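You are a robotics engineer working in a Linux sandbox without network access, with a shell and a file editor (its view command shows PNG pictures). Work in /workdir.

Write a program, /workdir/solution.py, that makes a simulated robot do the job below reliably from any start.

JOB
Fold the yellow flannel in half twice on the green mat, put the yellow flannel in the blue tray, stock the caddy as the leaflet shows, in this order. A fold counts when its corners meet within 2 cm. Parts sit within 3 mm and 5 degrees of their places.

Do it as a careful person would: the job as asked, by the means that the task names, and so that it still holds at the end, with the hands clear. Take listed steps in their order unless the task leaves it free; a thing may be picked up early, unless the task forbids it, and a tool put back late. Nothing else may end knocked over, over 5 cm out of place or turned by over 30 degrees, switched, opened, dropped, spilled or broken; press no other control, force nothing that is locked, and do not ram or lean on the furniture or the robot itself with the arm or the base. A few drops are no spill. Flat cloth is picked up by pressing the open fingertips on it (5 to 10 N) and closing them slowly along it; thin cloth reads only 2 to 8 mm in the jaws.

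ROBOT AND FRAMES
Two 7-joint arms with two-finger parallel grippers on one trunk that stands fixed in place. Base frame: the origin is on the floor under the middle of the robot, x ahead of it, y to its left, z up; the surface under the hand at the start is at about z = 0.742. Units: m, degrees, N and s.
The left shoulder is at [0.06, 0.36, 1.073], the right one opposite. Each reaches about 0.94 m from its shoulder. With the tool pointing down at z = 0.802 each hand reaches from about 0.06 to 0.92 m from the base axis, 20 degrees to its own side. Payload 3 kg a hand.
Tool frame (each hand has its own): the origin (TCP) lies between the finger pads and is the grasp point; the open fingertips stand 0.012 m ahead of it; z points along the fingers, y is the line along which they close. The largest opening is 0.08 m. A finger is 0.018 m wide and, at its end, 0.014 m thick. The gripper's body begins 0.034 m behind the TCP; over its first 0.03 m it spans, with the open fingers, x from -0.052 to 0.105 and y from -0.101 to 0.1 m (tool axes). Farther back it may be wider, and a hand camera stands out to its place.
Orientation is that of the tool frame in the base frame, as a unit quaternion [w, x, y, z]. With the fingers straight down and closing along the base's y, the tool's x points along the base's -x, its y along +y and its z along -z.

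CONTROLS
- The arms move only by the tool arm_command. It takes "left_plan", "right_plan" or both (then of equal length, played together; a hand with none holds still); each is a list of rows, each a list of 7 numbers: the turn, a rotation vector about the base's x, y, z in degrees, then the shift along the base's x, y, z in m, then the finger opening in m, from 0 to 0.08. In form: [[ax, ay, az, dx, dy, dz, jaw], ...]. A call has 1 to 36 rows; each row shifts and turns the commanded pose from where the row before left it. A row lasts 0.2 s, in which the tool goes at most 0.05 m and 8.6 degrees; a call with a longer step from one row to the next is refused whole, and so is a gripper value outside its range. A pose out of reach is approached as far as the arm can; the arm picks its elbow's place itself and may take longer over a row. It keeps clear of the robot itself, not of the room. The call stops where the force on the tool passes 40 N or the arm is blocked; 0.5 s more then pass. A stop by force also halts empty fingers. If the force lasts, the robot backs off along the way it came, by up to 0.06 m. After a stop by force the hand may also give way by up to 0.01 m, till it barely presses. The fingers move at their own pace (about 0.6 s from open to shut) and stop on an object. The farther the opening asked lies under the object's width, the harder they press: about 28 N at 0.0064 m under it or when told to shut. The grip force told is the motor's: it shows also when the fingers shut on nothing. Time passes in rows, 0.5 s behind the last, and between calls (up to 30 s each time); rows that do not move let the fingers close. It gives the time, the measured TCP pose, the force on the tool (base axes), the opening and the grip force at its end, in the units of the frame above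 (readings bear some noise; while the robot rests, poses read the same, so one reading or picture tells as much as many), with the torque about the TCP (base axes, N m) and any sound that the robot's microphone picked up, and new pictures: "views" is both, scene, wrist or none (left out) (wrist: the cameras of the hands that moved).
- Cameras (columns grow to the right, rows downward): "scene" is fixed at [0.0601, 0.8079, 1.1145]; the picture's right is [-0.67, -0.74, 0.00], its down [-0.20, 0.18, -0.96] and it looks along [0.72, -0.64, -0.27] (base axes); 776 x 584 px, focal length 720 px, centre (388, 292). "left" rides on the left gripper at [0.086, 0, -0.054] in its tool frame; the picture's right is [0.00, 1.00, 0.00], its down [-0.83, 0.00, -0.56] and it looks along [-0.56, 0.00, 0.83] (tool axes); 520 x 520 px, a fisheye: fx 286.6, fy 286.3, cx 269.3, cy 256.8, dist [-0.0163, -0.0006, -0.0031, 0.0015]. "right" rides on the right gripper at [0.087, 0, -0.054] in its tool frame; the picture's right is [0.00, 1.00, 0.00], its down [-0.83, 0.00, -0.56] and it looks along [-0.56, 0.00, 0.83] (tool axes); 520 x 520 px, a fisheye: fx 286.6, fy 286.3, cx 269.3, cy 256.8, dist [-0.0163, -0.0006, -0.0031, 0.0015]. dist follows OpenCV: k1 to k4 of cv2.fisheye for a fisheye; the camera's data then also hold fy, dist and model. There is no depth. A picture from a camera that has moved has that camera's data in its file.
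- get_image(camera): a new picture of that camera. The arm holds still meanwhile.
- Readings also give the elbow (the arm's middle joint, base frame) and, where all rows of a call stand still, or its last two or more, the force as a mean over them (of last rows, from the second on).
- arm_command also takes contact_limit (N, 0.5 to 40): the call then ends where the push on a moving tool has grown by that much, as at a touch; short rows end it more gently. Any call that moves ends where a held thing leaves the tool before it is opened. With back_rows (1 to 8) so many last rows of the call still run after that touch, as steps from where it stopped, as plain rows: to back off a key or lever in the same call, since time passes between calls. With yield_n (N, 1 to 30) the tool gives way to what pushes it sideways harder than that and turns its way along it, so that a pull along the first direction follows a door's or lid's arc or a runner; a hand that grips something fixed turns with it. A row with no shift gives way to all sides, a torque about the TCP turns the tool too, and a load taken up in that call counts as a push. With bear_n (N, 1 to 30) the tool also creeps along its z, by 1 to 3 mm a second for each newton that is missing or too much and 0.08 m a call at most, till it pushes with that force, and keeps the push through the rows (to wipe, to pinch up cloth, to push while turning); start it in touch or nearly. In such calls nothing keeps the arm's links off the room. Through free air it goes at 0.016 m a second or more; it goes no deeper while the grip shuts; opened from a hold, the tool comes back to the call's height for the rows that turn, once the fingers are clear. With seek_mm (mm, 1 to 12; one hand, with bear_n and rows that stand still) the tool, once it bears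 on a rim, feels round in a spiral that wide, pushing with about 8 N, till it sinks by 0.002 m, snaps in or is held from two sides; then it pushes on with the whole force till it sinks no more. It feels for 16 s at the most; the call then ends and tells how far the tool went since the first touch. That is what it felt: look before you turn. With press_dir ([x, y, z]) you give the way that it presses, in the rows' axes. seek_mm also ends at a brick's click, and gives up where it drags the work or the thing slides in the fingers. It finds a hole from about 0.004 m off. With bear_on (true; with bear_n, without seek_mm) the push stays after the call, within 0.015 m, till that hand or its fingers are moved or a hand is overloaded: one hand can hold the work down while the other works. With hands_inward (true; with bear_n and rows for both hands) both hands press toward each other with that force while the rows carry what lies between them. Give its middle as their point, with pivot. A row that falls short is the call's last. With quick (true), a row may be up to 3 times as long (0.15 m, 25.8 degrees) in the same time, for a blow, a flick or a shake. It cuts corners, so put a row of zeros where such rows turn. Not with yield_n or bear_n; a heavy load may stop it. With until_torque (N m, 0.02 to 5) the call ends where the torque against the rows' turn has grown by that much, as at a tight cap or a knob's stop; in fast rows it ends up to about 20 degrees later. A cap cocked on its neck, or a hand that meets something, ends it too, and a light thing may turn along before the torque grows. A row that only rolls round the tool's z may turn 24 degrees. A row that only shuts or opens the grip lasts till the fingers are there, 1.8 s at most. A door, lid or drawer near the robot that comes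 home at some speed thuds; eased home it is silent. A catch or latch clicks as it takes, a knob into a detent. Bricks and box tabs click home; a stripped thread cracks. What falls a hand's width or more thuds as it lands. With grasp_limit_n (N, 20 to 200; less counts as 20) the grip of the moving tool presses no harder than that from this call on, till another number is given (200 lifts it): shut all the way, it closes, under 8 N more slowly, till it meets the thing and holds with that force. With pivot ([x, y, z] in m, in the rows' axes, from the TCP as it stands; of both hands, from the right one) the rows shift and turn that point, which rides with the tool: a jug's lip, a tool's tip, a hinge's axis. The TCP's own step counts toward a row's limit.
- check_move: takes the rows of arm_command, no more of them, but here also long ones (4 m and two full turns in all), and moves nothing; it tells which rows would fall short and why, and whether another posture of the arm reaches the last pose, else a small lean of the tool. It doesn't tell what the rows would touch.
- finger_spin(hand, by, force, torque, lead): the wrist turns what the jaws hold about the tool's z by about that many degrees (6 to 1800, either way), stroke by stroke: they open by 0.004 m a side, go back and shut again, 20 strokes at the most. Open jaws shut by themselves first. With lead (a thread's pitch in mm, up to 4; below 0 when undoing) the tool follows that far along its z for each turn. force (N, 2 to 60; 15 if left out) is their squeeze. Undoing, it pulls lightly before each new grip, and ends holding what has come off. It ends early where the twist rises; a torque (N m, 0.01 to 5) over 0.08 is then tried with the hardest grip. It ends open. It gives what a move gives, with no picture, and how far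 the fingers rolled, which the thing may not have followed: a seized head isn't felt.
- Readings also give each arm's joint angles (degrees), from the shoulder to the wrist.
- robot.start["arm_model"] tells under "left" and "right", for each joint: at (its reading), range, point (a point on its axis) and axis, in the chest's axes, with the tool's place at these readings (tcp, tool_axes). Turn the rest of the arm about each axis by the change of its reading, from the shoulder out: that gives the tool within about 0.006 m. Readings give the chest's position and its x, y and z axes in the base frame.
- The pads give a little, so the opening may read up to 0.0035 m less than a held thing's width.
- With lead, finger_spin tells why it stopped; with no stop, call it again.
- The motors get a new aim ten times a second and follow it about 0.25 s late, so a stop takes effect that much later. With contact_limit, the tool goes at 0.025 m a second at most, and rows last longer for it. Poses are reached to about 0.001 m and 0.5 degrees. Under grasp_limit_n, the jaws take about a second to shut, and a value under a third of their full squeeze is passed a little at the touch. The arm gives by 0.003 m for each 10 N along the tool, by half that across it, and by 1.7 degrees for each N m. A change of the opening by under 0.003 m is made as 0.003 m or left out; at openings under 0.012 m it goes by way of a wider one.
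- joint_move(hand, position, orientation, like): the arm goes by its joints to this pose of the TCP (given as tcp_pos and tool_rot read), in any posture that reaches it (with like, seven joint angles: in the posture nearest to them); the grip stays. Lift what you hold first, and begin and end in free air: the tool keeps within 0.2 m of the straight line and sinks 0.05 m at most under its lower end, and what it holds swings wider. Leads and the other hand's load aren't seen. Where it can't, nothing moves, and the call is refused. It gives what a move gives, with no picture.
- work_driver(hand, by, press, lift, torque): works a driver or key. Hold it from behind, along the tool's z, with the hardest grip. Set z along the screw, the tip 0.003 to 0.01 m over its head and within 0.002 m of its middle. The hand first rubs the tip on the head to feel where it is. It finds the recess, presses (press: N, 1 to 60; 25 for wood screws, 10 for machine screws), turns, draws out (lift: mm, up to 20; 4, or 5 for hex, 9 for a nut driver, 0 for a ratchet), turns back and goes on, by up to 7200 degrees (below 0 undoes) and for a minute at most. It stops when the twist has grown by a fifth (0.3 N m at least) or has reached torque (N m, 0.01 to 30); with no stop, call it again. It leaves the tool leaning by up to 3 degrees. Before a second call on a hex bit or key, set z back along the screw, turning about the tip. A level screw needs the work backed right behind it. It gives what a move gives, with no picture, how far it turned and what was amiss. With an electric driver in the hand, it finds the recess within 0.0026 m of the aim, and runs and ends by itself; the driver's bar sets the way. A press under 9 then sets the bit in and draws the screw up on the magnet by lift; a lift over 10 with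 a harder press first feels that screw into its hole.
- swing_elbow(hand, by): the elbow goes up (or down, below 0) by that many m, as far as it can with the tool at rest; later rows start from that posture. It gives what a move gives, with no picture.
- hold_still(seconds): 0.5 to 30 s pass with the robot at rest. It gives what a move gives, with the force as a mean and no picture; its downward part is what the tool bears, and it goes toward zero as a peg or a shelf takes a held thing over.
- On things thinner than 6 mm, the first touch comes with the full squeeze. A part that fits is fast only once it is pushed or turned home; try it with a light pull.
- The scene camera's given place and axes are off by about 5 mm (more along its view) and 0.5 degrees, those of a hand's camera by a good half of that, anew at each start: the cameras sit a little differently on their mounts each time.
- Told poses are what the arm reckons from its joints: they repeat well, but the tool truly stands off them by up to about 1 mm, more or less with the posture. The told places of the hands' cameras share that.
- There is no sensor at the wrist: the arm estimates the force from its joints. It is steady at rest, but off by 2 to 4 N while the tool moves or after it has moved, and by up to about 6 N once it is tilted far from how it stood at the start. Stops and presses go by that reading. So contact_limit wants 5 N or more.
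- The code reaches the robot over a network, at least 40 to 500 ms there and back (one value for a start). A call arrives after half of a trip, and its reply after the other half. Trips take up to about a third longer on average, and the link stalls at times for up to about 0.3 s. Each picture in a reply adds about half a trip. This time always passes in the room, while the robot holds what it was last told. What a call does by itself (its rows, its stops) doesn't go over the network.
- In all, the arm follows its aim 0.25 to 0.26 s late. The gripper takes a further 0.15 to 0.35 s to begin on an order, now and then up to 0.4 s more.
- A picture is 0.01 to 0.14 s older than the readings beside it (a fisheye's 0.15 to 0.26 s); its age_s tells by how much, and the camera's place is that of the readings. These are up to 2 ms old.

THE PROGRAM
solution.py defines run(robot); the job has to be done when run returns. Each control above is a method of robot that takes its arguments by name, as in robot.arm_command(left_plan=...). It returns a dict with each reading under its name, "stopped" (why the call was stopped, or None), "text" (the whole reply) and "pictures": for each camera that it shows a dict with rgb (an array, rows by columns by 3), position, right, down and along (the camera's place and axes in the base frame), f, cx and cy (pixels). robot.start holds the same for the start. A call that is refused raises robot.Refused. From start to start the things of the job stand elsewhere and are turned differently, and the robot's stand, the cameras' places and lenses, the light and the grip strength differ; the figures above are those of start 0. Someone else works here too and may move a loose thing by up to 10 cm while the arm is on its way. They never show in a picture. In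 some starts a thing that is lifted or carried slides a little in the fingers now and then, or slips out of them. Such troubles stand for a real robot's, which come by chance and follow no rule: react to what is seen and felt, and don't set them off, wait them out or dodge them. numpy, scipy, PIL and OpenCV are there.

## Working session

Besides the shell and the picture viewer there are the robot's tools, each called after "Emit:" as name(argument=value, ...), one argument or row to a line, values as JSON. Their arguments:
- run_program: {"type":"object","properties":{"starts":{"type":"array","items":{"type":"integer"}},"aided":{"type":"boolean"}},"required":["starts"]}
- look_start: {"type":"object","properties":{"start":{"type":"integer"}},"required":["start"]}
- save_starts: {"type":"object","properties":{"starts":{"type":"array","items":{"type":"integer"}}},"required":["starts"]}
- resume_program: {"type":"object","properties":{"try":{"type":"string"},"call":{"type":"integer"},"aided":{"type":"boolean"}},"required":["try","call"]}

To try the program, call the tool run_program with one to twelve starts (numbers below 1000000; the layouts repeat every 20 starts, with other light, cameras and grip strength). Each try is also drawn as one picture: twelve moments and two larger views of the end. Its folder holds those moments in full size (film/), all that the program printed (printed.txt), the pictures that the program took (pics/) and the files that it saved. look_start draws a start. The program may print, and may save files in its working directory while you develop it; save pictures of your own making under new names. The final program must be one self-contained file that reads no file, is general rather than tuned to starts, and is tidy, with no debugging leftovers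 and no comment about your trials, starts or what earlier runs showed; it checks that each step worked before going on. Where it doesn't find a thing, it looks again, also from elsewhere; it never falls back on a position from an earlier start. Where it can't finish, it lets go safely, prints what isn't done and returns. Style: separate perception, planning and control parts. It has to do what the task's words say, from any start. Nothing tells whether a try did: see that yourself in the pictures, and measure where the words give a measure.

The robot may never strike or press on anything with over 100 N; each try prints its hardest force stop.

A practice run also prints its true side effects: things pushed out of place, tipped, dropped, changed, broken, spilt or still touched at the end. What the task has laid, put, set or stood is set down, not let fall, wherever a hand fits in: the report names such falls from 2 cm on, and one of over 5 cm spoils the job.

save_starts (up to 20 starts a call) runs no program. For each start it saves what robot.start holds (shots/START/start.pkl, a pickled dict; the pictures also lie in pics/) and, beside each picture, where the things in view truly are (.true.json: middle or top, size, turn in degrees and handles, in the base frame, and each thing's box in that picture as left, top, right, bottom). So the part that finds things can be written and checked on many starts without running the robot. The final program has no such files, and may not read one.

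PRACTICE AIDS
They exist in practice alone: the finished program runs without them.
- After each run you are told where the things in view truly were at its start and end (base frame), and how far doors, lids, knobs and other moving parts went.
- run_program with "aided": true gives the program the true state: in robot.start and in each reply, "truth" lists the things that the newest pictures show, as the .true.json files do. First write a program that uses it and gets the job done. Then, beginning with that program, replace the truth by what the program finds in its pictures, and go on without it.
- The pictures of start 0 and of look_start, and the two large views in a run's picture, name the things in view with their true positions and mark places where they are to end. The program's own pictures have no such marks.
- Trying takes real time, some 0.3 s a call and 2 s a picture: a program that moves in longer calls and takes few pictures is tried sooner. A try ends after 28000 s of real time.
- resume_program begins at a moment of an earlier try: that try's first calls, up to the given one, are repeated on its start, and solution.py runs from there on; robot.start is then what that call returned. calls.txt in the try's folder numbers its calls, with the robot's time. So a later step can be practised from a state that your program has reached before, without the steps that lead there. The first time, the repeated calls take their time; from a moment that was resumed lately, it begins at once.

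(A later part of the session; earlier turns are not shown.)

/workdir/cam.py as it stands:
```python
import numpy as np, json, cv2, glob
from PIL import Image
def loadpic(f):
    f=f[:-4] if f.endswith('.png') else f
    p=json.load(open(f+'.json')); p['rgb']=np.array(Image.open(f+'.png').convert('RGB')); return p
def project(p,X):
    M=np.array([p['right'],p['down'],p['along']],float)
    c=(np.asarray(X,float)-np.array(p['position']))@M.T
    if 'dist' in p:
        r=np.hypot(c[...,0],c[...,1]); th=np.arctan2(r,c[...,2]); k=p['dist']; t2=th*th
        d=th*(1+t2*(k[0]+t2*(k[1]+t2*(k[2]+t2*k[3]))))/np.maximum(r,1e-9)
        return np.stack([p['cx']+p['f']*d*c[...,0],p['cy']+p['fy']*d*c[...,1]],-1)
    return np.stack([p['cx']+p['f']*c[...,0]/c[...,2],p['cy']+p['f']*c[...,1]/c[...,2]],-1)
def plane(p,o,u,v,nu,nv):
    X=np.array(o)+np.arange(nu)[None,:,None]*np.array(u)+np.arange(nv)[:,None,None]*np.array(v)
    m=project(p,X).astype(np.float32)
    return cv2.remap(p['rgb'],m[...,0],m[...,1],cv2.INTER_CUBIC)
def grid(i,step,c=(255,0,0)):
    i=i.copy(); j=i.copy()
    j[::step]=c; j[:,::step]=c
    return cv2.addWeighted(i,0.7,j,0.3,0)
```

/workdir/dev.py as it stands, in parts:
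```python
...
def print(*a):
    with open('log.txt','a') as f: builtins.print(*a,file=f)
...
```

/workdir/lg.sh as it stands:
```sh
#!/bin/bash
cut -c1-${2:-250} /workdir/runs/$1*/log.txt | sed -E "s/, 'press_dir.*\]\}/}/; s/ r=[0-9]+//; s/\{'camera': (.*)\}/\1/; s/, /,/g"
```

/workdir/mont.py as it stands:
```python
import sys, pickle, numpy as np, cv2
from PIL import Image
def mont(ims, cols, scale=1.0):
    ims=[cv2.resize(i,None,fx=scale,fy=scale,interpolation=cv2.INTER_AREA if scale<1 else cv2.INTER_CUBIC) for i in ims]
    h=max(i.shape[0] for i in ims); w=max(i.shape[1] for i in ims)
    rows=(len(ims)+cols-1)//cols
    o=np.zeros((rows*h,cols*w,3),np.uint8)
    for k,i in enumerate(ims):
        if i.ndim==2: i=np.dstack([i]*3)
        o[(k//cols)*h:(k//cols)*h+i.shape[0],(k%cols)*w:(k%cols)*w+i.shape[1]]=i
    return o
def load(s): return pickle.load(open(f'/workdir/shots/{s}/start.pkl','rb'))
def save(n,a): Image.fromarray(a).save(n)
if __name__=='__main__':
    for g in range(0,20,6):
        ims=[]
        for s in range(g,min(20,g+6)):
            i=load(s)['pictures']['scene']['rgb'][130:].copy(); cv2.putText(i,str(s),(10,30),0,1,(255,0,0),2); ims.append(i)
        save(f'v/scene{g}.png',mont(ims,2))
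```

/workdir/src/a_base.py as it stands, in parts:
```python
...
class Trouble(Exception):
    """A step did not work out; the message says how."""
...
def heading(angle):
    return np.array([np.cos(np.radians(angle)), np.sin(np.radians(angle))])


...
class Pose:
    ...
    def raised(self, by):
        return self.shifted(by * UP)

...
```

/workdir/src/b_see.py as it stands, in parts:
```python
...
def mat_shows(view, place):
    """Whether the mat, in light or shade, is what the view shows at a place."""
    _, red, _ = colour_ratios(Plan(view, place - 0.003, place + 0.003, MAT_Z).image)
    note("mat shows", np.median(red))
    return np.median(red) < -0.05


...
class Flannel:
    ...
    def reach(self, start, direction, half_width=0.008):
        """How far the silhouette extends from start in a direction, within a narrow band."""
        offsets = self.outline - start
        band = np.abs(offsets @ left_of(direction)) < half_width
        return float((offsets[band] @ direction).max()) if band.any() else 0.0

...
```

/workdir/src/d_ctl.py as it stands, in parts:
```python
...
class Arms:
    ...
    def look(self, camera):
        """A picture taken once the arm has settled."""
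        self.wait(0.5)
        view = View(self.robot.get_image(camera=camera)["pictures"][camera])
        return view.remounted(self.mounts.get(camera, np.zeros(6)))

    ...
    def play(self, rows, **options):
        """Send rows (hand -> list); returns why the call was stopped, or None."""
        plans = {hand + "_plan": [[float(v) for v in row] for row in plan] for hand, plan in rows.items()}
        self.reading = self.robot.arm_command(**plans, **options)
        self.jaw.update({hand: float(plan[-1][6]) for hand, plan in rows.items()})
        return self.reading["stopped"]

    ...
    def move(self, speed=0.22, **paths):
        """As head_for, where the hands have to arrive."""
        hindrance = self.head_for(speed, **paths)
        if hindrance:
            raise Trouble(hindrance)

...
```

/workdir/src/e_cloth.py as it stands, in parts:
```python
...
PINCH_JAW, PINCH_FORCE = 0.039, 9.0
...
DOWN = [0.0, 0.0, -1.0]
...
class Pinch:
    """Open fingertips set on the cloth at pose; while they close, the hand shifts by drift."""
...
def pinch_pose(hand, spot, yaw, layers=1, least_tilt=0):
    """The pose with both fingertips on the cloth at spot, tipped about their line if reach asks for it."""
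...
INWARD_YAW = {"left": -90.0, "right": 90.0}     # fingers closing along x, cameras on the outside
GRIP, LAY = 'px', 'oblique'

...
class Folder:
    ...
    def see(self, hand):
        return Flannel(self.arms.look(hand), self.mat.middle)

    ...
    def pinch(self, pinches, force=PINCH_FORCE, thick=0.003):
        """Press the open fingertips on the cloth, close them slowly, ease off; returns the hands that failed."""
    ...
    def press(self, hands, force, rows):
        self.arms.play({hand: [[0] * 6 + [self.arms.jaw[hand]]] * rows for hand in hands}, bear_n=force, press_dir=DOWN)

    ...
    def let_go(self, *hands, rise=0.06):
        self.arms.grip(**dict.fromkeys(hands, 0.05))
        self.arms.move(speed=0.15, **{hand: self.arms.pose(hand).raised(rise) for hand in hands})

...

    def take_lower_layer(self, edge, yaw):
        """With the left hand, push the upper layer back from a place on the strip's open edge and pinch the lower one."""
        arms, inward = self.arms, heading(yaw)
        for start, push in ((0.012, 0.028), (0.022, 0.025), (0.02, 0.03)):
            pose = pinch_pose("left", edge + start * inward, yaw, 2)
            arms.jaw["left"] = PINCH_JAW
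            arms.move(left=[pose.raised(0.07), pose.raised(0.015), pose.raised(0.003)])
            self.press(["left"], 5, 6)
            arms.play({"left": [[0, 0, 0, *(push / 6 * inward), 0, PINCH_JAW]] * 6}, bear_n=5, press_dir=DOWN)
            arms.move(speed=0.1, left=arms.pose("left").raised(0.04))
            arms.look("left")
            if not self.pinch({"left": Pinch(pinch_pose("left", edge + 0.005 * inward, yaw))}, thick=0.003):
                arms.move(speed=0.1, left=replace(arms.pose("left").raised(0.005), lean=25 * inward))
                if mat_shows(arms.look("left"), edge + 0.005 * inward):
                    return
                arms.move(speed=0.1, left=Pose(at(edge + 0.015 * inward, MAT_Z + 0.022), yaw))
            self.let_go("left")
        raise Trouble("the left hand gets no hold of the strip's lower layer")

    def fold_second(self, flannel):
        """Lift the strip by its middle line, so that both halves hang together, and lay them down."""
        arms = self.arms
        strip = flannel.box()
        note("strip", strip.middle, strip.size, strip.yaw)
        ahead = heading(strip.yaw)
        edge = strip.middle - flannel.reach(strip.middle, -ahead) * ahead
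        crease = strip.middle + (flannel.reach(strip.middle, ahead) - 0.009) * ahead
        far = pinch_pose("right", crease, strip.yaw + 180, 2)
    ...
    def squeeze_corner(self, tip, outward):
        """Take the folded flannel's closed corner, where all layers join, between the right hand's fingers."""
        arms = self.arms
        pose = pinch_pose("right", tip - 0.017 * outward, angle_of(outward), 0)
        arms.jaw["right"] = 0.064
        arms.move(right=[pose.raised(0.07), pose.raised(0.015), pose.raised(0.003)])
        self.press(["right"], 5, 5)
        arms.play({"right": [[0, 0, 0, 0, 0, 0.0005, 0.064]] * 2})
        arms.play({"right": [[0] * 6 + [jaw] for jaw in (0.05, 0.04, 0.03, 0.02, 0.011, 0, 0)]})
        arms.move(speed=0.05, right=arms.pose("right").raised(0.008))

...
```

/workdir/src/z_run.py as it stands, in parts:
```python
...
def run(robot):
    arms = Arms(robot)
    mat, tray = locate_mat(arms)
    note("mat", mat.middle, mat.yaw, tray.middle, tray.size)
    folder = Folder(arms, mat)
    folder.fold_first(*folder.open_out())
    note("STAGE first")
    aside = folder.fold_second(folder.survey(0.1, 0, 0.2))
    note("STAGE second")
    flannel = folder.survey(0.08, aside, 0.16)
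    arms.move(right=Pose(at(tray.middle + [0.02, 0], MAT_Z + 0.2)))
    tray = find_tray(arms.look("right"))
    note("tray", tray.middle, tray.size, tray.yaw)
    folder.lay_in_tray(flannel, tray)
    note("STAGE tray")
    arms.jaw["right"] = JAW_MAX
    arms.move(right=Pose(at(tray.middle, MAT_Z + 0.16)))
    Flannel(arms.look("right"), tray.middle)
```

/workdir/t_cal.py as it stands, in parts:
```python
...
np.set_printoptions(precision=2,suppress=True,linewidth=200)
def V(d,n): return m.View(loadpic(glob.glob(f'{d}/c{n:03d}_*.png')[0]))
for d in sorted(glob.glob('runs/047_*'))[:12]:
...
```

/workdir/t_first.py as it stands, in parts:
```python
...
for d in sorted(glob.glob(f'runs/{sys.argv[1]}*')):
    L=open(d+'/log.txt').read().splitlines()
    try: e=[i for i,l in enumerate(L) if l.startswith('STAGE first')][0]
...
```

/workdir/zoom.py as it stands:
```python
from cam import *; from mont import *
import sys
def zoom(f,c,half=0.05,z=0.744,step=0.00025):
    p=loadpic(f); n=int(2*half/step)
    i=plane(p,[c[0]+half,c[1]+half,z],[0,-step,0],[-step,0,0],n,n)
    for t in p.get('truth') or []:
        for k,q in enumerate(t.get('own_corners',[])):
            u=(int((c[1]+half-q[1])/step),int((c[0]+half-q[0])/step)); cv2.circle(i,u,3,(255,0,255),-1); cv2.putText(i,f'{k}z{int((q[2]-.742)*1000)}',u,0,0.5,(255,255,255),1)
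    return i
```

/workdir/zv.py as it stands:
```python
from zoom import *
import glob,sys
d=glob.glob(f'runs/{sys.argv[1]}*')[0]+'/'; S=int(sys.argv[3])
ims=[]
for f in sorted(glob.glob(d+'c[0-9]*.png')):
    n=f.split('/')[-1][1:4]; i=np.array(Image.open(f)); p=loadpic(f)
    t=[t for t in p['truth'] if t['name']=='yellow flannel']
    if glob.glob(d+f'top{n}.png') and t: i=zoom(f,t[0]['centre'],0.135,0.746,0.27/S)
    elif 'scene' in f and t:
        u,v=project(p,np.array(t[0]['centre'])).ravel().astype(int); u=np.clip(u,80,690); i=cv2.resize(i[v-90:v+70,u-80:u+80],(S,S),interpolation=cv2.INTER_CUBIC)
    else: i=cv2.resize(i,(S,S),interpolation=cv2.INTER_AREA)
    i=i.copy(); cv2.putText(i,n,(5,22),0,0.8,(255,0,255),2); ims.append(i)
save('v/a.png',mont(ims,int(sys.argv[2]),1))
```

```bash
cd /workdir; ./lg.sh 055 170 | grep -E 'look t|shows|square|squeeze|STOP'; python3 zv.py 055 4 340
```

```text
[3] survey>see>look t= 'right'  [[0.58,0.004,0.745],[0.576,-0.311,0.744],[0.578,-0.315,0.743],[0.58,0.004,0.743]] 0.5
[10] fold_second>take_lower_layer>look t= 'left'  [[0.579,-0.005,0.745],[0.578,-0.299,0.745],[0.578,-0.315,0.743],[0.58,0.004,0.743]] 0.51
[17] fold_second>take_lower_layer>look t= 'left'  [[0.572,-0.013,0.745],[0.568,-0.285,0.745],[0.566,-0.296,0.743],[0.571,-0.011,0.743]] 0.47
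mat shows -0.20333827
[25] fold_second>look t= 'left'  [[0.586,-0.023,0.745],[0.565,-0.266,0.745],[0.562,-0.276,0.743],[0.582,-0.021,0.743]] 0.41
[28] fold_second>look t= 'scene'  [[0.518,-0.024,0.781],[0.492,-0.053,0.776],[0.507,-0.013,0.774],[0.508,-0.015,0.773]] 0.09
[31] fold_second>look t= 'left'  [[0.595,-0.037,0.748],[0.58,-0.047,0.752],[0.582,-0.015,0.748],[0.581,-0.017,0.745]] 0.23
[36] survey>see>look t= 'right'  [[0.595,-0.038,0.748],[0.579,-0.048,0.752],[0.58,-0.015,0.748],[0.58,-0.018,0.745]] 0.25
square [0.6665,-0.0895] [0.1744,0.1666] 1.743 [0.7402,-0.17]
[37] squeeze_corner>move>head_for t=216.1   r:[0.7278,-0.1587,0.7574] F[0.3,0.4,1.2] w0.0637 g0.0
[38] lay_in_tray>squeeze_corner>press t=217.7 {'bear_n': 5}  r:[0.7281,-0.1574,0.755] F[-0.1,1.9,5.2] w0.0634 g0.1
[39] lay_in_tray>squeeze_corner t=218.7   r:[0.7277,-0.1579,0.755] F[-1.5,1.0,4.3] w0.0634 g0.1
[40] lay_in_tray>squeeze_corner t=236.4   r:[0.7273,-0.158,0.7549] F[0.2,0.5,4.6] w0.0042 g10.4
[41] squeeze_corner>move>head_for t=237.2   r:[0.7269,-0.1582,0.7615] F[-1.8,0.6,-0.6] w0.0039 g10.1
[44] lay_in_tray>look t= 'right'  [[0.664,-0.112,0.747],[0.647,-0.117,0.751],[0.663,-0.088,0.744],[0.661,-0.09,0.743]] 0.23
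[47] lay_in_tray>look t= 'right'  [[0.698,-0.232,0.746],[0.681,-0.235,0.748],[0.7,-0.209,0.744],[0.698,-0.211,0.743]] 0.21
[50] lay_in_tray>look t= 'right'  [[0.693,-0.292,0.743],[0.677,-0.3,0.753],[0.689,-0.277,0.744],[0.689,-0.278,0.743]] 0.22
[53] lay_in_tray>look t= 'right'  [[0.697,-0.36,0.745],[0.679,-0.391,0.75],[0.681,-0.365,0.747],[0.682,-0.365,0.745]] 0.23
[59] look t= 'right'  [[0.695,-0.358,0.745],[0.677,-0.39,0.751],[0.679,-0.363,0.747],[0.68,-0.364,0.746]] 0.25
```

View /workdir/v/a.png

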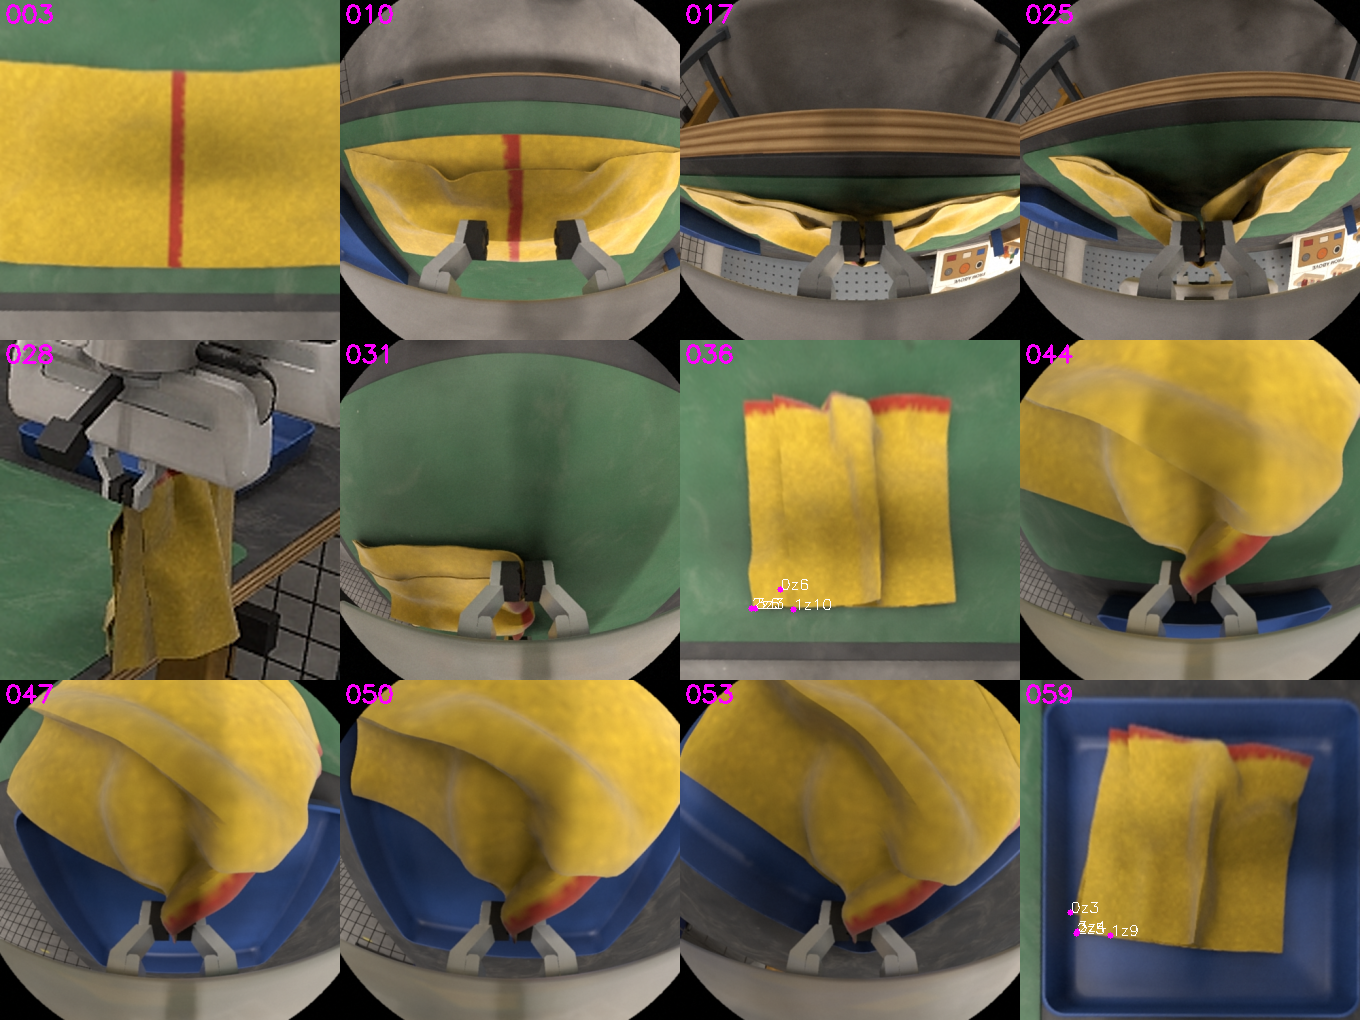

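```bash
cd /workdir; python3 - <<'E'
from zoom import *
import glob,re,json
ims=[]
for d in sorted(glob.glob('runs/049_start*')):
    L=open(d+'/log.txt').read().split('\n')
    k=[i for i,l in enumerate(L) if l.startswith('STAGE first')]
    if not k: continue
    l=[l for l in L[k[0]:] if 'look t=' in l]
    if not l: continue
    n=int(re.match(r'\[(\d+)',l[0]).group(1)); f=glob.glob(f'{d}/c{n:03d}_*.png')[0]; p=loadpic(f)
    t=[t for t in p['truth'] if t['name']=='yellow flannel'][0]; c=np.array(t['own_corners'])
    out=[]
    for side in (c[:,1]>c[:,1].mean(),c[:,1]<c[:,1].mean()):
        q=c[side]; q=q[np.argsort(q[:,2])]; out.append(np.round((q[1]-q[0])*1000).astype(int).tolist())
    print(d,out,[x for x in L[k[0]:] if x.startswith('strip')][:1])
    mid=c.mean(0)
    i=plane(p,[mid[0]+0.025,mid[1]+0.18,0.744],[0,-0.0003,0],[-0.0003,0,0],1200,150).copy(); cv2.putText(i,d[-7:],(0,15),0,0.5,(255,0,255),1); ims.append(i)
save('v/a.png',mont(ims,1,1))
E
```

```text
runs/049_start0 [[-2, 1, 5], [1, 3, 4]] ['strip [0.6545, -0.0552] [0.1672, 0.3233] -0.3886']
runs/049_start1 [[1, 2, 3], [0, 5, 2]] ['strip [0.6542, -0.1042] [0.1668, 0.3219] 0.3798']
runs/049_start11 [[-1, 0, 1], [0, 4, 2]] ['strip [0.6543, -0.053] [0.1666, 0.323] 0.1948']
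runs/049_start13 [[-1, 1, 1], [-2, 2, 2]] ['strip [0.6567, -0.0039] [0.1667, 0.3242] 0.1235']
runs/049_start16 [[0, 0, 2], [-2, 4, 1]] ['strip [0.6554, -0.1533] [0.1662, 0.3221] -0.3785']
runs/049_start19 [[0, 1, 3], [-1, 5, 2]] ['strip [0.6526, -0.0552] [0.1692, 0.3232] -0.3978']
runs/049_start2 [[2, 0, 1], [2, 7, 2]] ['strip [0.654, -0.1542] [0.167, 0.323] 0.0']
runs/049_start4 [[1, 2, 1], [-1, 3, 3]] ['strip [0.6563, -0.1045] [0.1665, 0.3232] -0.191']
runs/049_start8 [[2, 3, 2], [0, 6, 2]] ['strip [0.6546, -0.1029] [0.1689, 0.3222] -0.2466']
```

View /workdir/v/a.png

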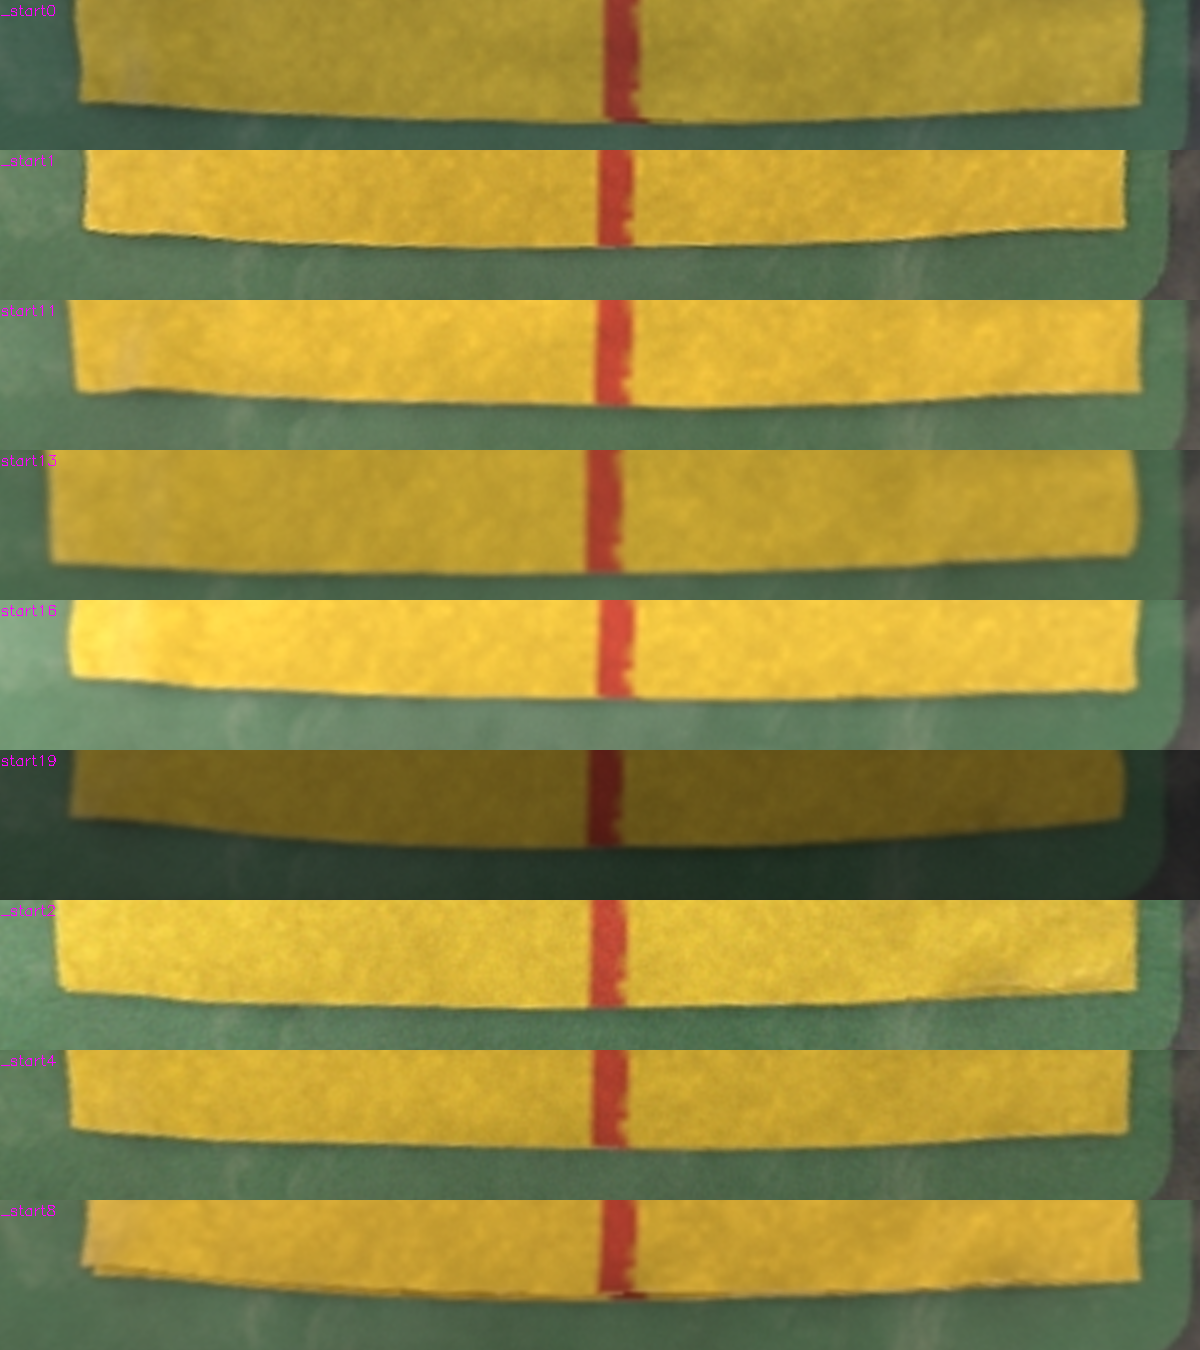

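```bash
cd /workdir; python3 - <<'E'
s=open('src/e_cloth.py').read()
a=s.index('    def take_lower_layer'); b=s.index('    def fold_second')
s=s[:a]+'''    def take_open_edge(self, edge, yaw):
        """Pinch both layers at a place on the strip's open edge with the left hand.

        A pinch takes only the layer that the fingertips touch. So the upper one is pushed back a little,
        and the fingers lean so that just their rims bear on the lower one, which lifts the other in.
        """
        arms, inward = self.arms, heading(yaw)
        for start, push in ((0.012, PUSH), (0.018, 0.009), (0.02, 0.009)):
            pose = pinch_pose("left", edge + start * inward, yaw, 2)
            arms.jaw["left"] = PINCH_JAW
            arms.move(left=[pose.raised(0.07), pose.raised(0.015), pose.raised(0.003)])
            self.press(["left"], 5, 6)
            arms.play({"left": [[0, 0, 0, *(push / 4 * inward), 0, PINCH_JAW]] * 4}, bear_n=5, press_dir=DOWN)
            arms.move(speed=0.1, left=arms.pose("left").raised(0.04))
            edge = edge - self.see("left").reach(edge, -inward, 0.025) * inward
            note("edge", edge)
            if not self.pinch({"left": Pinch(pinch_pose("left", edge + 0.0035 * inward, yaw, 1, 24))}):
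                arms.move(speed=0.1, left=arms.pose("left").raised(0.005))
                if mat_shows(arms.look("left"), edge + 0.005 * inward):
                    return
            self.let_go("left")
        raise Trouble("the left hand gets no hold of the strip's lower layer")

'''+s[b:]
s=s.replace('take_lower_layer','take_open_edge').replace("GRIP, LAY = 'px', 'oblique'","PUSH = 0.014")
s=s.replace('''        arms.play({"right": [[0] * 6 + [jaw] for jaw in (0.05, 0.04, 0.03, 0.02, 0.011, 0, 0)]})
''','''        arms.play({"right": [[0, 0, 0, *((-1) ** k * 0.0012 * outward), 0, jaw]
                             for k, jaw in enumerate((0.055, 0.046, 0.037, 0.028, 0.02, 0.011, 0, 0, 0, 0))]})
''')
open('src/e_cloth.py','w').write(s)
E
```

```text
(no output)
```

Emit:
resume_program(
  try="049_start16",
  call=76,
  aided=true,
)

```text
start 16: the program ran to its end; ended at 245 s after 59 calls; force stops 0; side effects: none; picture: runs/056_start16/film.png
truly, at the start (base frame, m): yellow flannel middle [0.71, -0.179, 0.763], its own corners [[0.667, -0.08, 0.743], [0.755, -0.17, 0.743], [0.656, -0.277, 0.743], [0.766, -0.172, 0.773]], 20% lying open; green mat top [0.758, -0.12, 0.742], turned -90.0 degrees; tray top [0.728, -0.46, 0.744], turned -90.0 degrees; polishing caddy middle [0.844, 0.282, 0.756], turned -105.0 degrees; polish bottle middle [0.718, 0.316, 0.783], turned -35.0 degrees; large felt bob middle [0.679, 0.244, 0.771], turned -51.0 degrees; small felt bob middle [0.682, 0.125, 0.773], turned 137.0 degrees; compound bar middle [0.593, 0.26, 0.767], turned -9.0 degrees; compound bar middle [0.585, 0.2, 0.767], turned 28.0 degrees; compound bar middle [0.796, 0.129, 0.767], turned -141.0 degrees; blue tray middle [0.728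, -0.46, 0.755], turned -90.0 degrees
truly, at the end (base frame, m): yellow flannel middle [0.744, -0.456, 0.749], its own corners [[0.687, -0.369, 0.745], [0.682, -0.371, 0.75], [0.68, -0.369, 0.748], [0.679, -0.371, 0.746]], 25% lying open; green mat top [0.758, -0.12, 0.742], turned -90.0 degrees; tray top [0.728, -0.46, 0.744], turned -90.0 degrees; polishing caddy middle [0.844, 0.282, 0.756], turned -105.0 degrees; polish bottle middle [0.718, 0.316, 0.783], turned -35.0 degrees; large felt bob middle [0.679, 0.244, 0.771], turned -51.0 degrees; small felt bob middle [0.682, 0.125, 0.773], turned 137.0 degrees; compound bar middle [0.593, 0.26, 0.767], turned -9.0 degrees; compound bar middle [0.585, 0.2, 0.767], turned 28.0 degrees; compound bar middle [0.796, 0.129, 0.767], turned -141.0 degrees; blue tray middle [0.728, -0.46, 0.755], turned -90.0 degrees
```

```bash
cd /workdir; ./lg.sh 056 170 | grep -E 'look t|shows|square|squeeze|STOP|edge'; python3 zv.py 056 4 340
```

```text
[3] survey>see>look t= 'right'  [[0.58,0.004,0.745],[0.576,-0.311,0.744],[0.578,-0.315,0.743],[0.58,0.004,0.743]] 0.5
[5] take_open_edge>move>head_for t=167.0   l:[0.5844,-0.1522,0.7608] F[0.1,0.3,1.4] w0.0395 g0.1
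[6] fold_second>take_open_edge>press t=169.3 {'bear_n': 5}  l:[0.5847,-0.1525,0.7567] F[-0.3,1.5,4.9] w0.0382 g0.1
[7] fold_second>take_open_edge t=170.8 {'bear_n': 5}  l:[0.5982,-0.1525,0.7563] F[-2.0,1.2,5.6] w0.0385 g0.1
[8] take_open_edge>move>head_for t=172.0   l:[0.5981,-0.1518,0.7942] F[-0.2,0.1,-0.2] w0.0385 g0.1
[10] take_open_edge>see>look t= 'left'  [[0.58,0.001,0.745],[0.577,-0.307,0.745],[0.578,-0.315,0.743],[0.58,0.004,0.743]] 0.5
edge [0.5723,-0.1527]
[12] take_open_edge>pinch>press t=177.5 {'bear_n': 9.0}  l:[0.5772,-0.153,0.7577] F[-2.7,1.9,7.3] w0.0385 g0.1
[13] fold_second>take_open_edge>pinch t=179.7 {'bear_n': 9.0}  l:[0.5783,-0.1532,0.7579] F[-0.4,1.6,9.7] w0.0039 g11.4
[14] fold_second>take_open_edge>pinch t=181.7   l:[0.577,-0.1523,0.7665] F[-1.3,0.2,1.1] w0.0036 g10.4
[15] take_open_edge>move>head_for t=182.5   l:[0.5769,-0.1523,0.7707] F[-1.5,0.4,1.1] w0.0036 g10.5
[16] take_open_edge>look>wait t=183.6 {'seconds': 0.5} 
[17] fold_second>take_open_edge>look t= 'left'  [[0.571,-0.008,0.745],[0.568,-0.296,0.745],[0.566,-0.299,0.743],[0.571,-0.007,0.743]] 0.48
mat shows -0.26257795
[25] fold_second>look t= 'left'  [[0.585,-0.02,0.745],[0.567,-0.276,0.745],[0.563,-0.279,0.743],[0.581,-0.016,0.743]] 0.42
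[28] fold_second>look t= 'scene'  [[0.518,-0.023,0.773],[0.508,-0.021,0.776],[0.514,-0.014,0.774],[0.515,-0.016,0.768]] 0.08
[31] fold_second>look t= 'left'  [[0.587,-0.021,0.743],[0.578,-0.019,0.747],[0.58,-0.013,0.745],[0.577,-0.021,0.745]] 0.24
[36] survey>see>look t= 'right'  [[0.587,-0.021,0.743],[0.579,-0.02,0.747],[0.581,-0.014,0.746],[0.578,-0.022,0.745]] 0.26
square [0.6639,-0.0929] [0.172,0.1661] 0.7918 [0.7348,-0.1735]
[37] squeeze_corner>move>head_for t=217.2   r:[0.7231,-0.1618,0.7566] F[-0.6,1.4,1.4] w0.064 g0.0
[38] lay_in_tray>squeeze_corner>press t=218.8 {'bear_n': 5}  r:[0.7228,-0.1615,0.755] F[-3.1,0.6,5.4] w0.0637 g0.1
[39] lay_in_tray>squeeze_corner t=219.8   r:[0.723,-0.1614,0.755] F[-0.6,1.6,3.8] w0.064 g0.1
[40] lay_in_tray>squeeze_corner t=222.6   r:[0.7227,-0.162,0.755] F[-0.2,-0.2,6.0] w0.0031 g8.4
[41] squeeze_corner>move>head_for t=223.5   r:[0.7224,-0.1616,0.7626] F[-0.4,2.4,0.2] w0.0031 g8.6
[44] lay_in_tray>look t= 'right'  [[0.663,-0.096,0.743],[0.656,-0.093,0.748],[0.66,-0.089,0.746],[0.654,-0.094,0.743]] 0.24
[47] lay_in_tray>look t= 'right'  [[0.701,-0.22,0.743],[0.695,-0.218,0.748],[0.699,-0.214,0.746],[0.693,-0.218,0.743]] 0.22
[50] lay_in_tray>look t= 'right'  [[0.7,-0.29,0.743],[0.694,-0.289,0.747],[0.695,-0.285,0.744],[0.691,-0.288,0.743]] 0.22
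[53] lay_in_tray>look t= 'right'  [[0.688,-0.371,0.745],[0.683,-0.374,0.75],[0.681,-0.372,0.747],[0.68,-0.373,0.746]] 0.23
[59] look t= 'right'  [[0.687,-0.369,0.745],[0.682,-0.371,0.75],[0.68,-0.369,0.748],[0.679,-0.371,0.746]] 0.25
```

View /workdir/v/a.png

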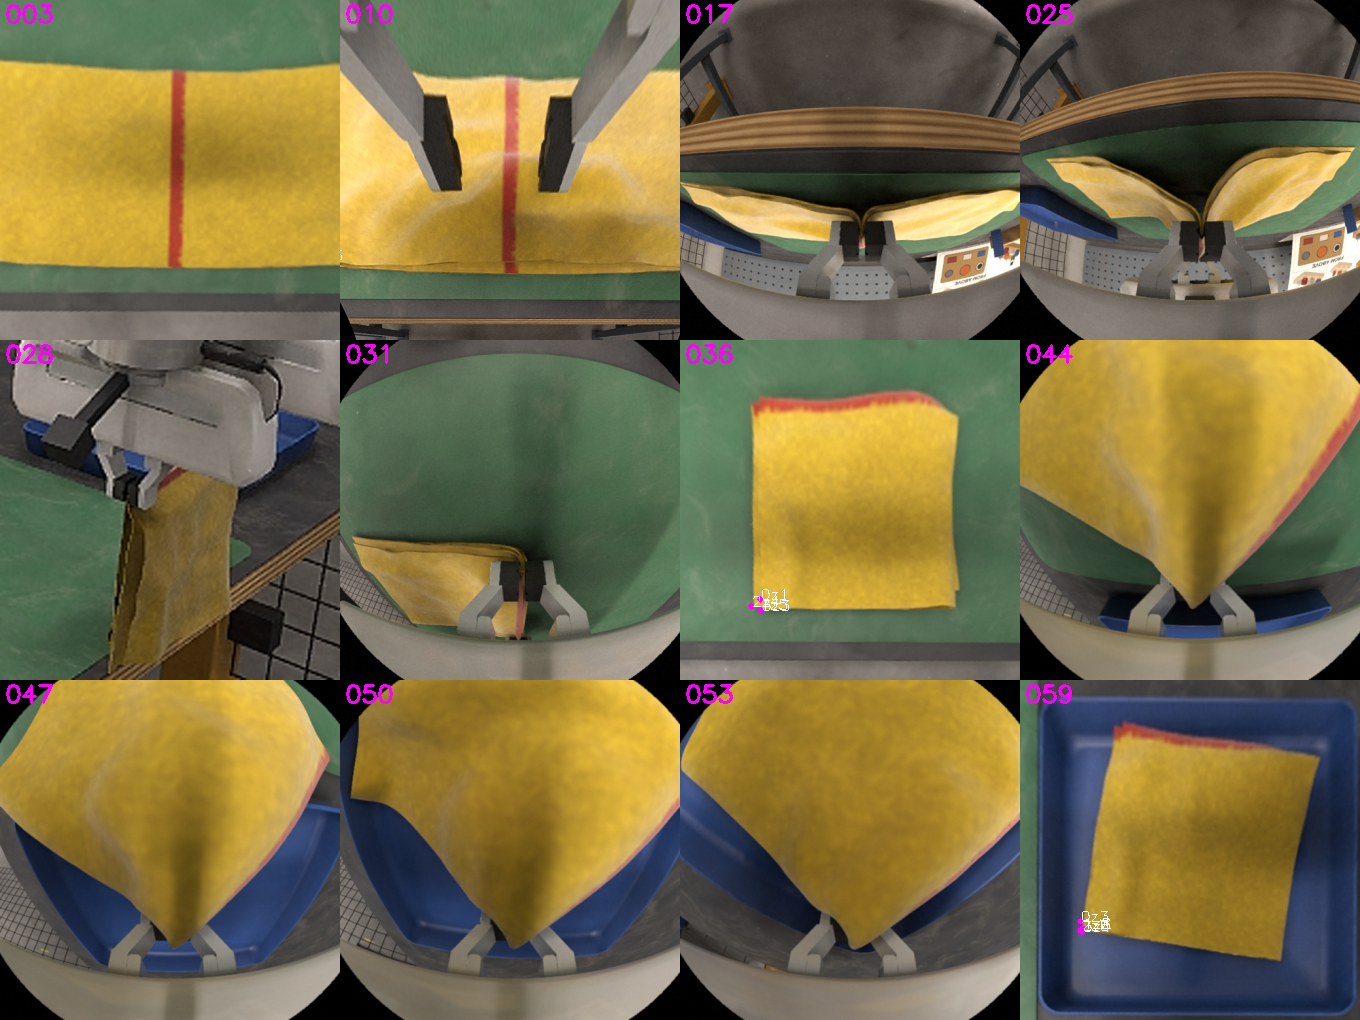

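```bash
cd /workdir; cp -r src src_056; cat sm.py; for d in runs/049_start*; do echo $d $(grep -c '^open' $d/log.txt) $(grep '^open' $d/log.txt | cut -c5-10 | tr -d '\n'); grep -B4 '^trouble' $d/log.txt | grep -E 'trouble|head_for' | cut -c1-200 | tail -n 6; done
```

```text
"""Compact summary of a batch: notes, stops and corner states."""
import sys,glob,re,numpy as np,ast
pat=sys.argv[2] if len(sys.argv)>2 else '.'
for d in sorted(glob.glob(f'runs/{sys.argv[1]}*')):
    out=[]; stage=''
    for l in open(d+'/log.txt'):
        l=l.strip()
        if l.startswith('['):
            n=l[1:l.index(']')]
            if 'STOP' in l: out.append(f"[{n} {l.split()[1]} {l[l.index('STOP'):][:48]}]")
            c=re.search(r'(\[\[.*\]\]) ([0-9.]+)',l)
            if c and stage:
                C=np.array(ast.literal_eval(c.group(1))); D=np.linalg.norm(C[:,None]-C,axis=2)
                if stage=='first':
                    o=np.argsort(C[:,1]); out.append(f'#{n} '+' '.join(str(np.round((C[a]-C[b])*1000).astype(int).tolist()) for a,b in(o[:2],o[2:])))
                else: out.append(f'#{n} {int(D.max()*1000)}mm '+str(np.round((C-C.mean(0))*1000).astype(int).tolist()).replace(' ',''))
                stage=''
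        elif l.startswith('STAGE'): stage=l.split()[1]; out.append(stage.upper())
        elif re.match(r'(share|mat |tray |File|Traceback|[~^]|self\.|try|m\.|arms|aside|raise|return|sol\.|folder)',l): pass
        else: out.append(re.sub(r'(\d\.\d{3})\d+',r'\1',l)[:70])
    print(d[9:],'|',' | '.join(o for o in out if re.search(pat,o)))
runs/049_start0 4 0.215 0.277 0.793 0.883
[47] take>move>head_for t=88.4 r=10   r:[0.6224, -0.127, 0.9629] F[-1.1, -0.7, -0.9] w0.0798 g0.2
[50] pinch>move>head_for t=92.5 r=15   r:[0.629, -0.0142, 0.8563] F[-1.4, -1.3, -1.2] w0.0394 g0.1
trouble the right hand fell short of [0.631 0.019 0.759]
runs/049_start1 3 0.231 0.831 0.885
runs/049_start11 3 0.253 0.813 0.921
runs/049_start13 3 0.236 0.785 0.933
runs/049_start15 4 0.242 0.214 0.79 0.905
[43] take>move>head_for t=82.0 r=10   r:[0.6224, -0.1753, 0.9627] F[-0.2, -0.1, 1.9] w0.0797 g0.0
[46] pinch>move>head_for t=85.2 r=10   r:[0.6642, -0.1097, 0.9045] F[1.2, 0.8, 3.7] w0.0398 g0.1
trouble the right hand fell short of [ 0.719 -0.026  0.759]
runs/049_start16 3 0.210 0.820 0.911
runs/049_start19 3 0.23 0.752 0.893
runs/049_start2 3 0.234 0.646 0.904
runs/049_start4 5 0.213 0.783 0.389 0.737 0.892
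trouble a pinch came up empty
runs/049_start6 7 0.238 0.236 0.559 0.299 0.587 0.554 0.856
[45] take>move>head_for t=84.8 r=10   r:[0.6221, -0.0248, 0.9616] F[-0.6, 1.5, 0.2] w0.0797 g0.1
[48] pinch>move>head_for t=88.8 r=13   r:[0.6575, 0.0611, 0.8619] F[-0.4, 2.0, 1.6] w0.0393 g0.0
trouble the right hand fell short of [0.67  0.092 0.759]
trouble a pinch came up empty
[144] carry>move>head_for t=302.7 r=20  STOP stopped in row 9 (right hand): the arm was blocked; the commanded pose is now the measured l:[0.5074, 0.1252, 1.0376] F[-0.1, -14.9, -0.6] w0.0024 g33.4 r:
trouble stopped in row 9 (right hand): the arm was blocked; the commanded pose is now the measured one
runs/049_start8 3 0.202 0.774 0.867
runs/049_start9 7 0.255 0.392 0.343 0.419 0.212 0.736 0.875
[43] take>move>head_for t=83.1 r=12   r:[0.6237, -0.2242, 0.9614] F[0.1, 0.5, -3.1] w0.08 g0.1
[46] pinch>move>head_for t=87.6 r=15   r:[0.6289, -0.1483, 0.8965] F[-0.2, 0.4, -1.1] w0.0387 g0.1
trouble the right hand fell short of [ 0.635 -0.067  0.759]
[145] lay_from_heap>move>head_for t=297.9 r=28   r:[0.6821, -0.375, 0.8618] F[0.1, 0.3, 0.5] w0.0023 g22.6
[146] take>move>head_for t=300.0 r=12   l:[0.7225, -0.0249, 0.9622] F[0.0, 1.0, 0.9] w0.08 g0.1
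trouble the flannel is out of the left hand's reach
```

```bash
cd /workdir; cat tm.py; python3 tm.py 049 7 0.42 0:30:70 15:30:70 6 9 4 1:30:70
```

```text
from mont import *
import glob,sys
run,cols,scale=sys.argv[1],int(sys.argv[2]),float(sys.argv[3]); ims=[]
for spec in sys.argv[4:]:
    s,*rng=spec.split(':'); fs=sorted(glob.glob(f'runs/{run}_start{s}/top*.png'))
    if rng: fs=[f for f in fs if int(rng[0])<=int(f[-7:-4])<=int(rng[1])]
    for f in fs:
        i=np.array(Image.open(f)); cv2.putText(i,f'{s}:'+f[-7:-4],(5,40),0,1.3,(255,0,255),3); ims.append(i)
save('v/a.png',mont(ims,cols,scale)); print(len(ims))
64
```

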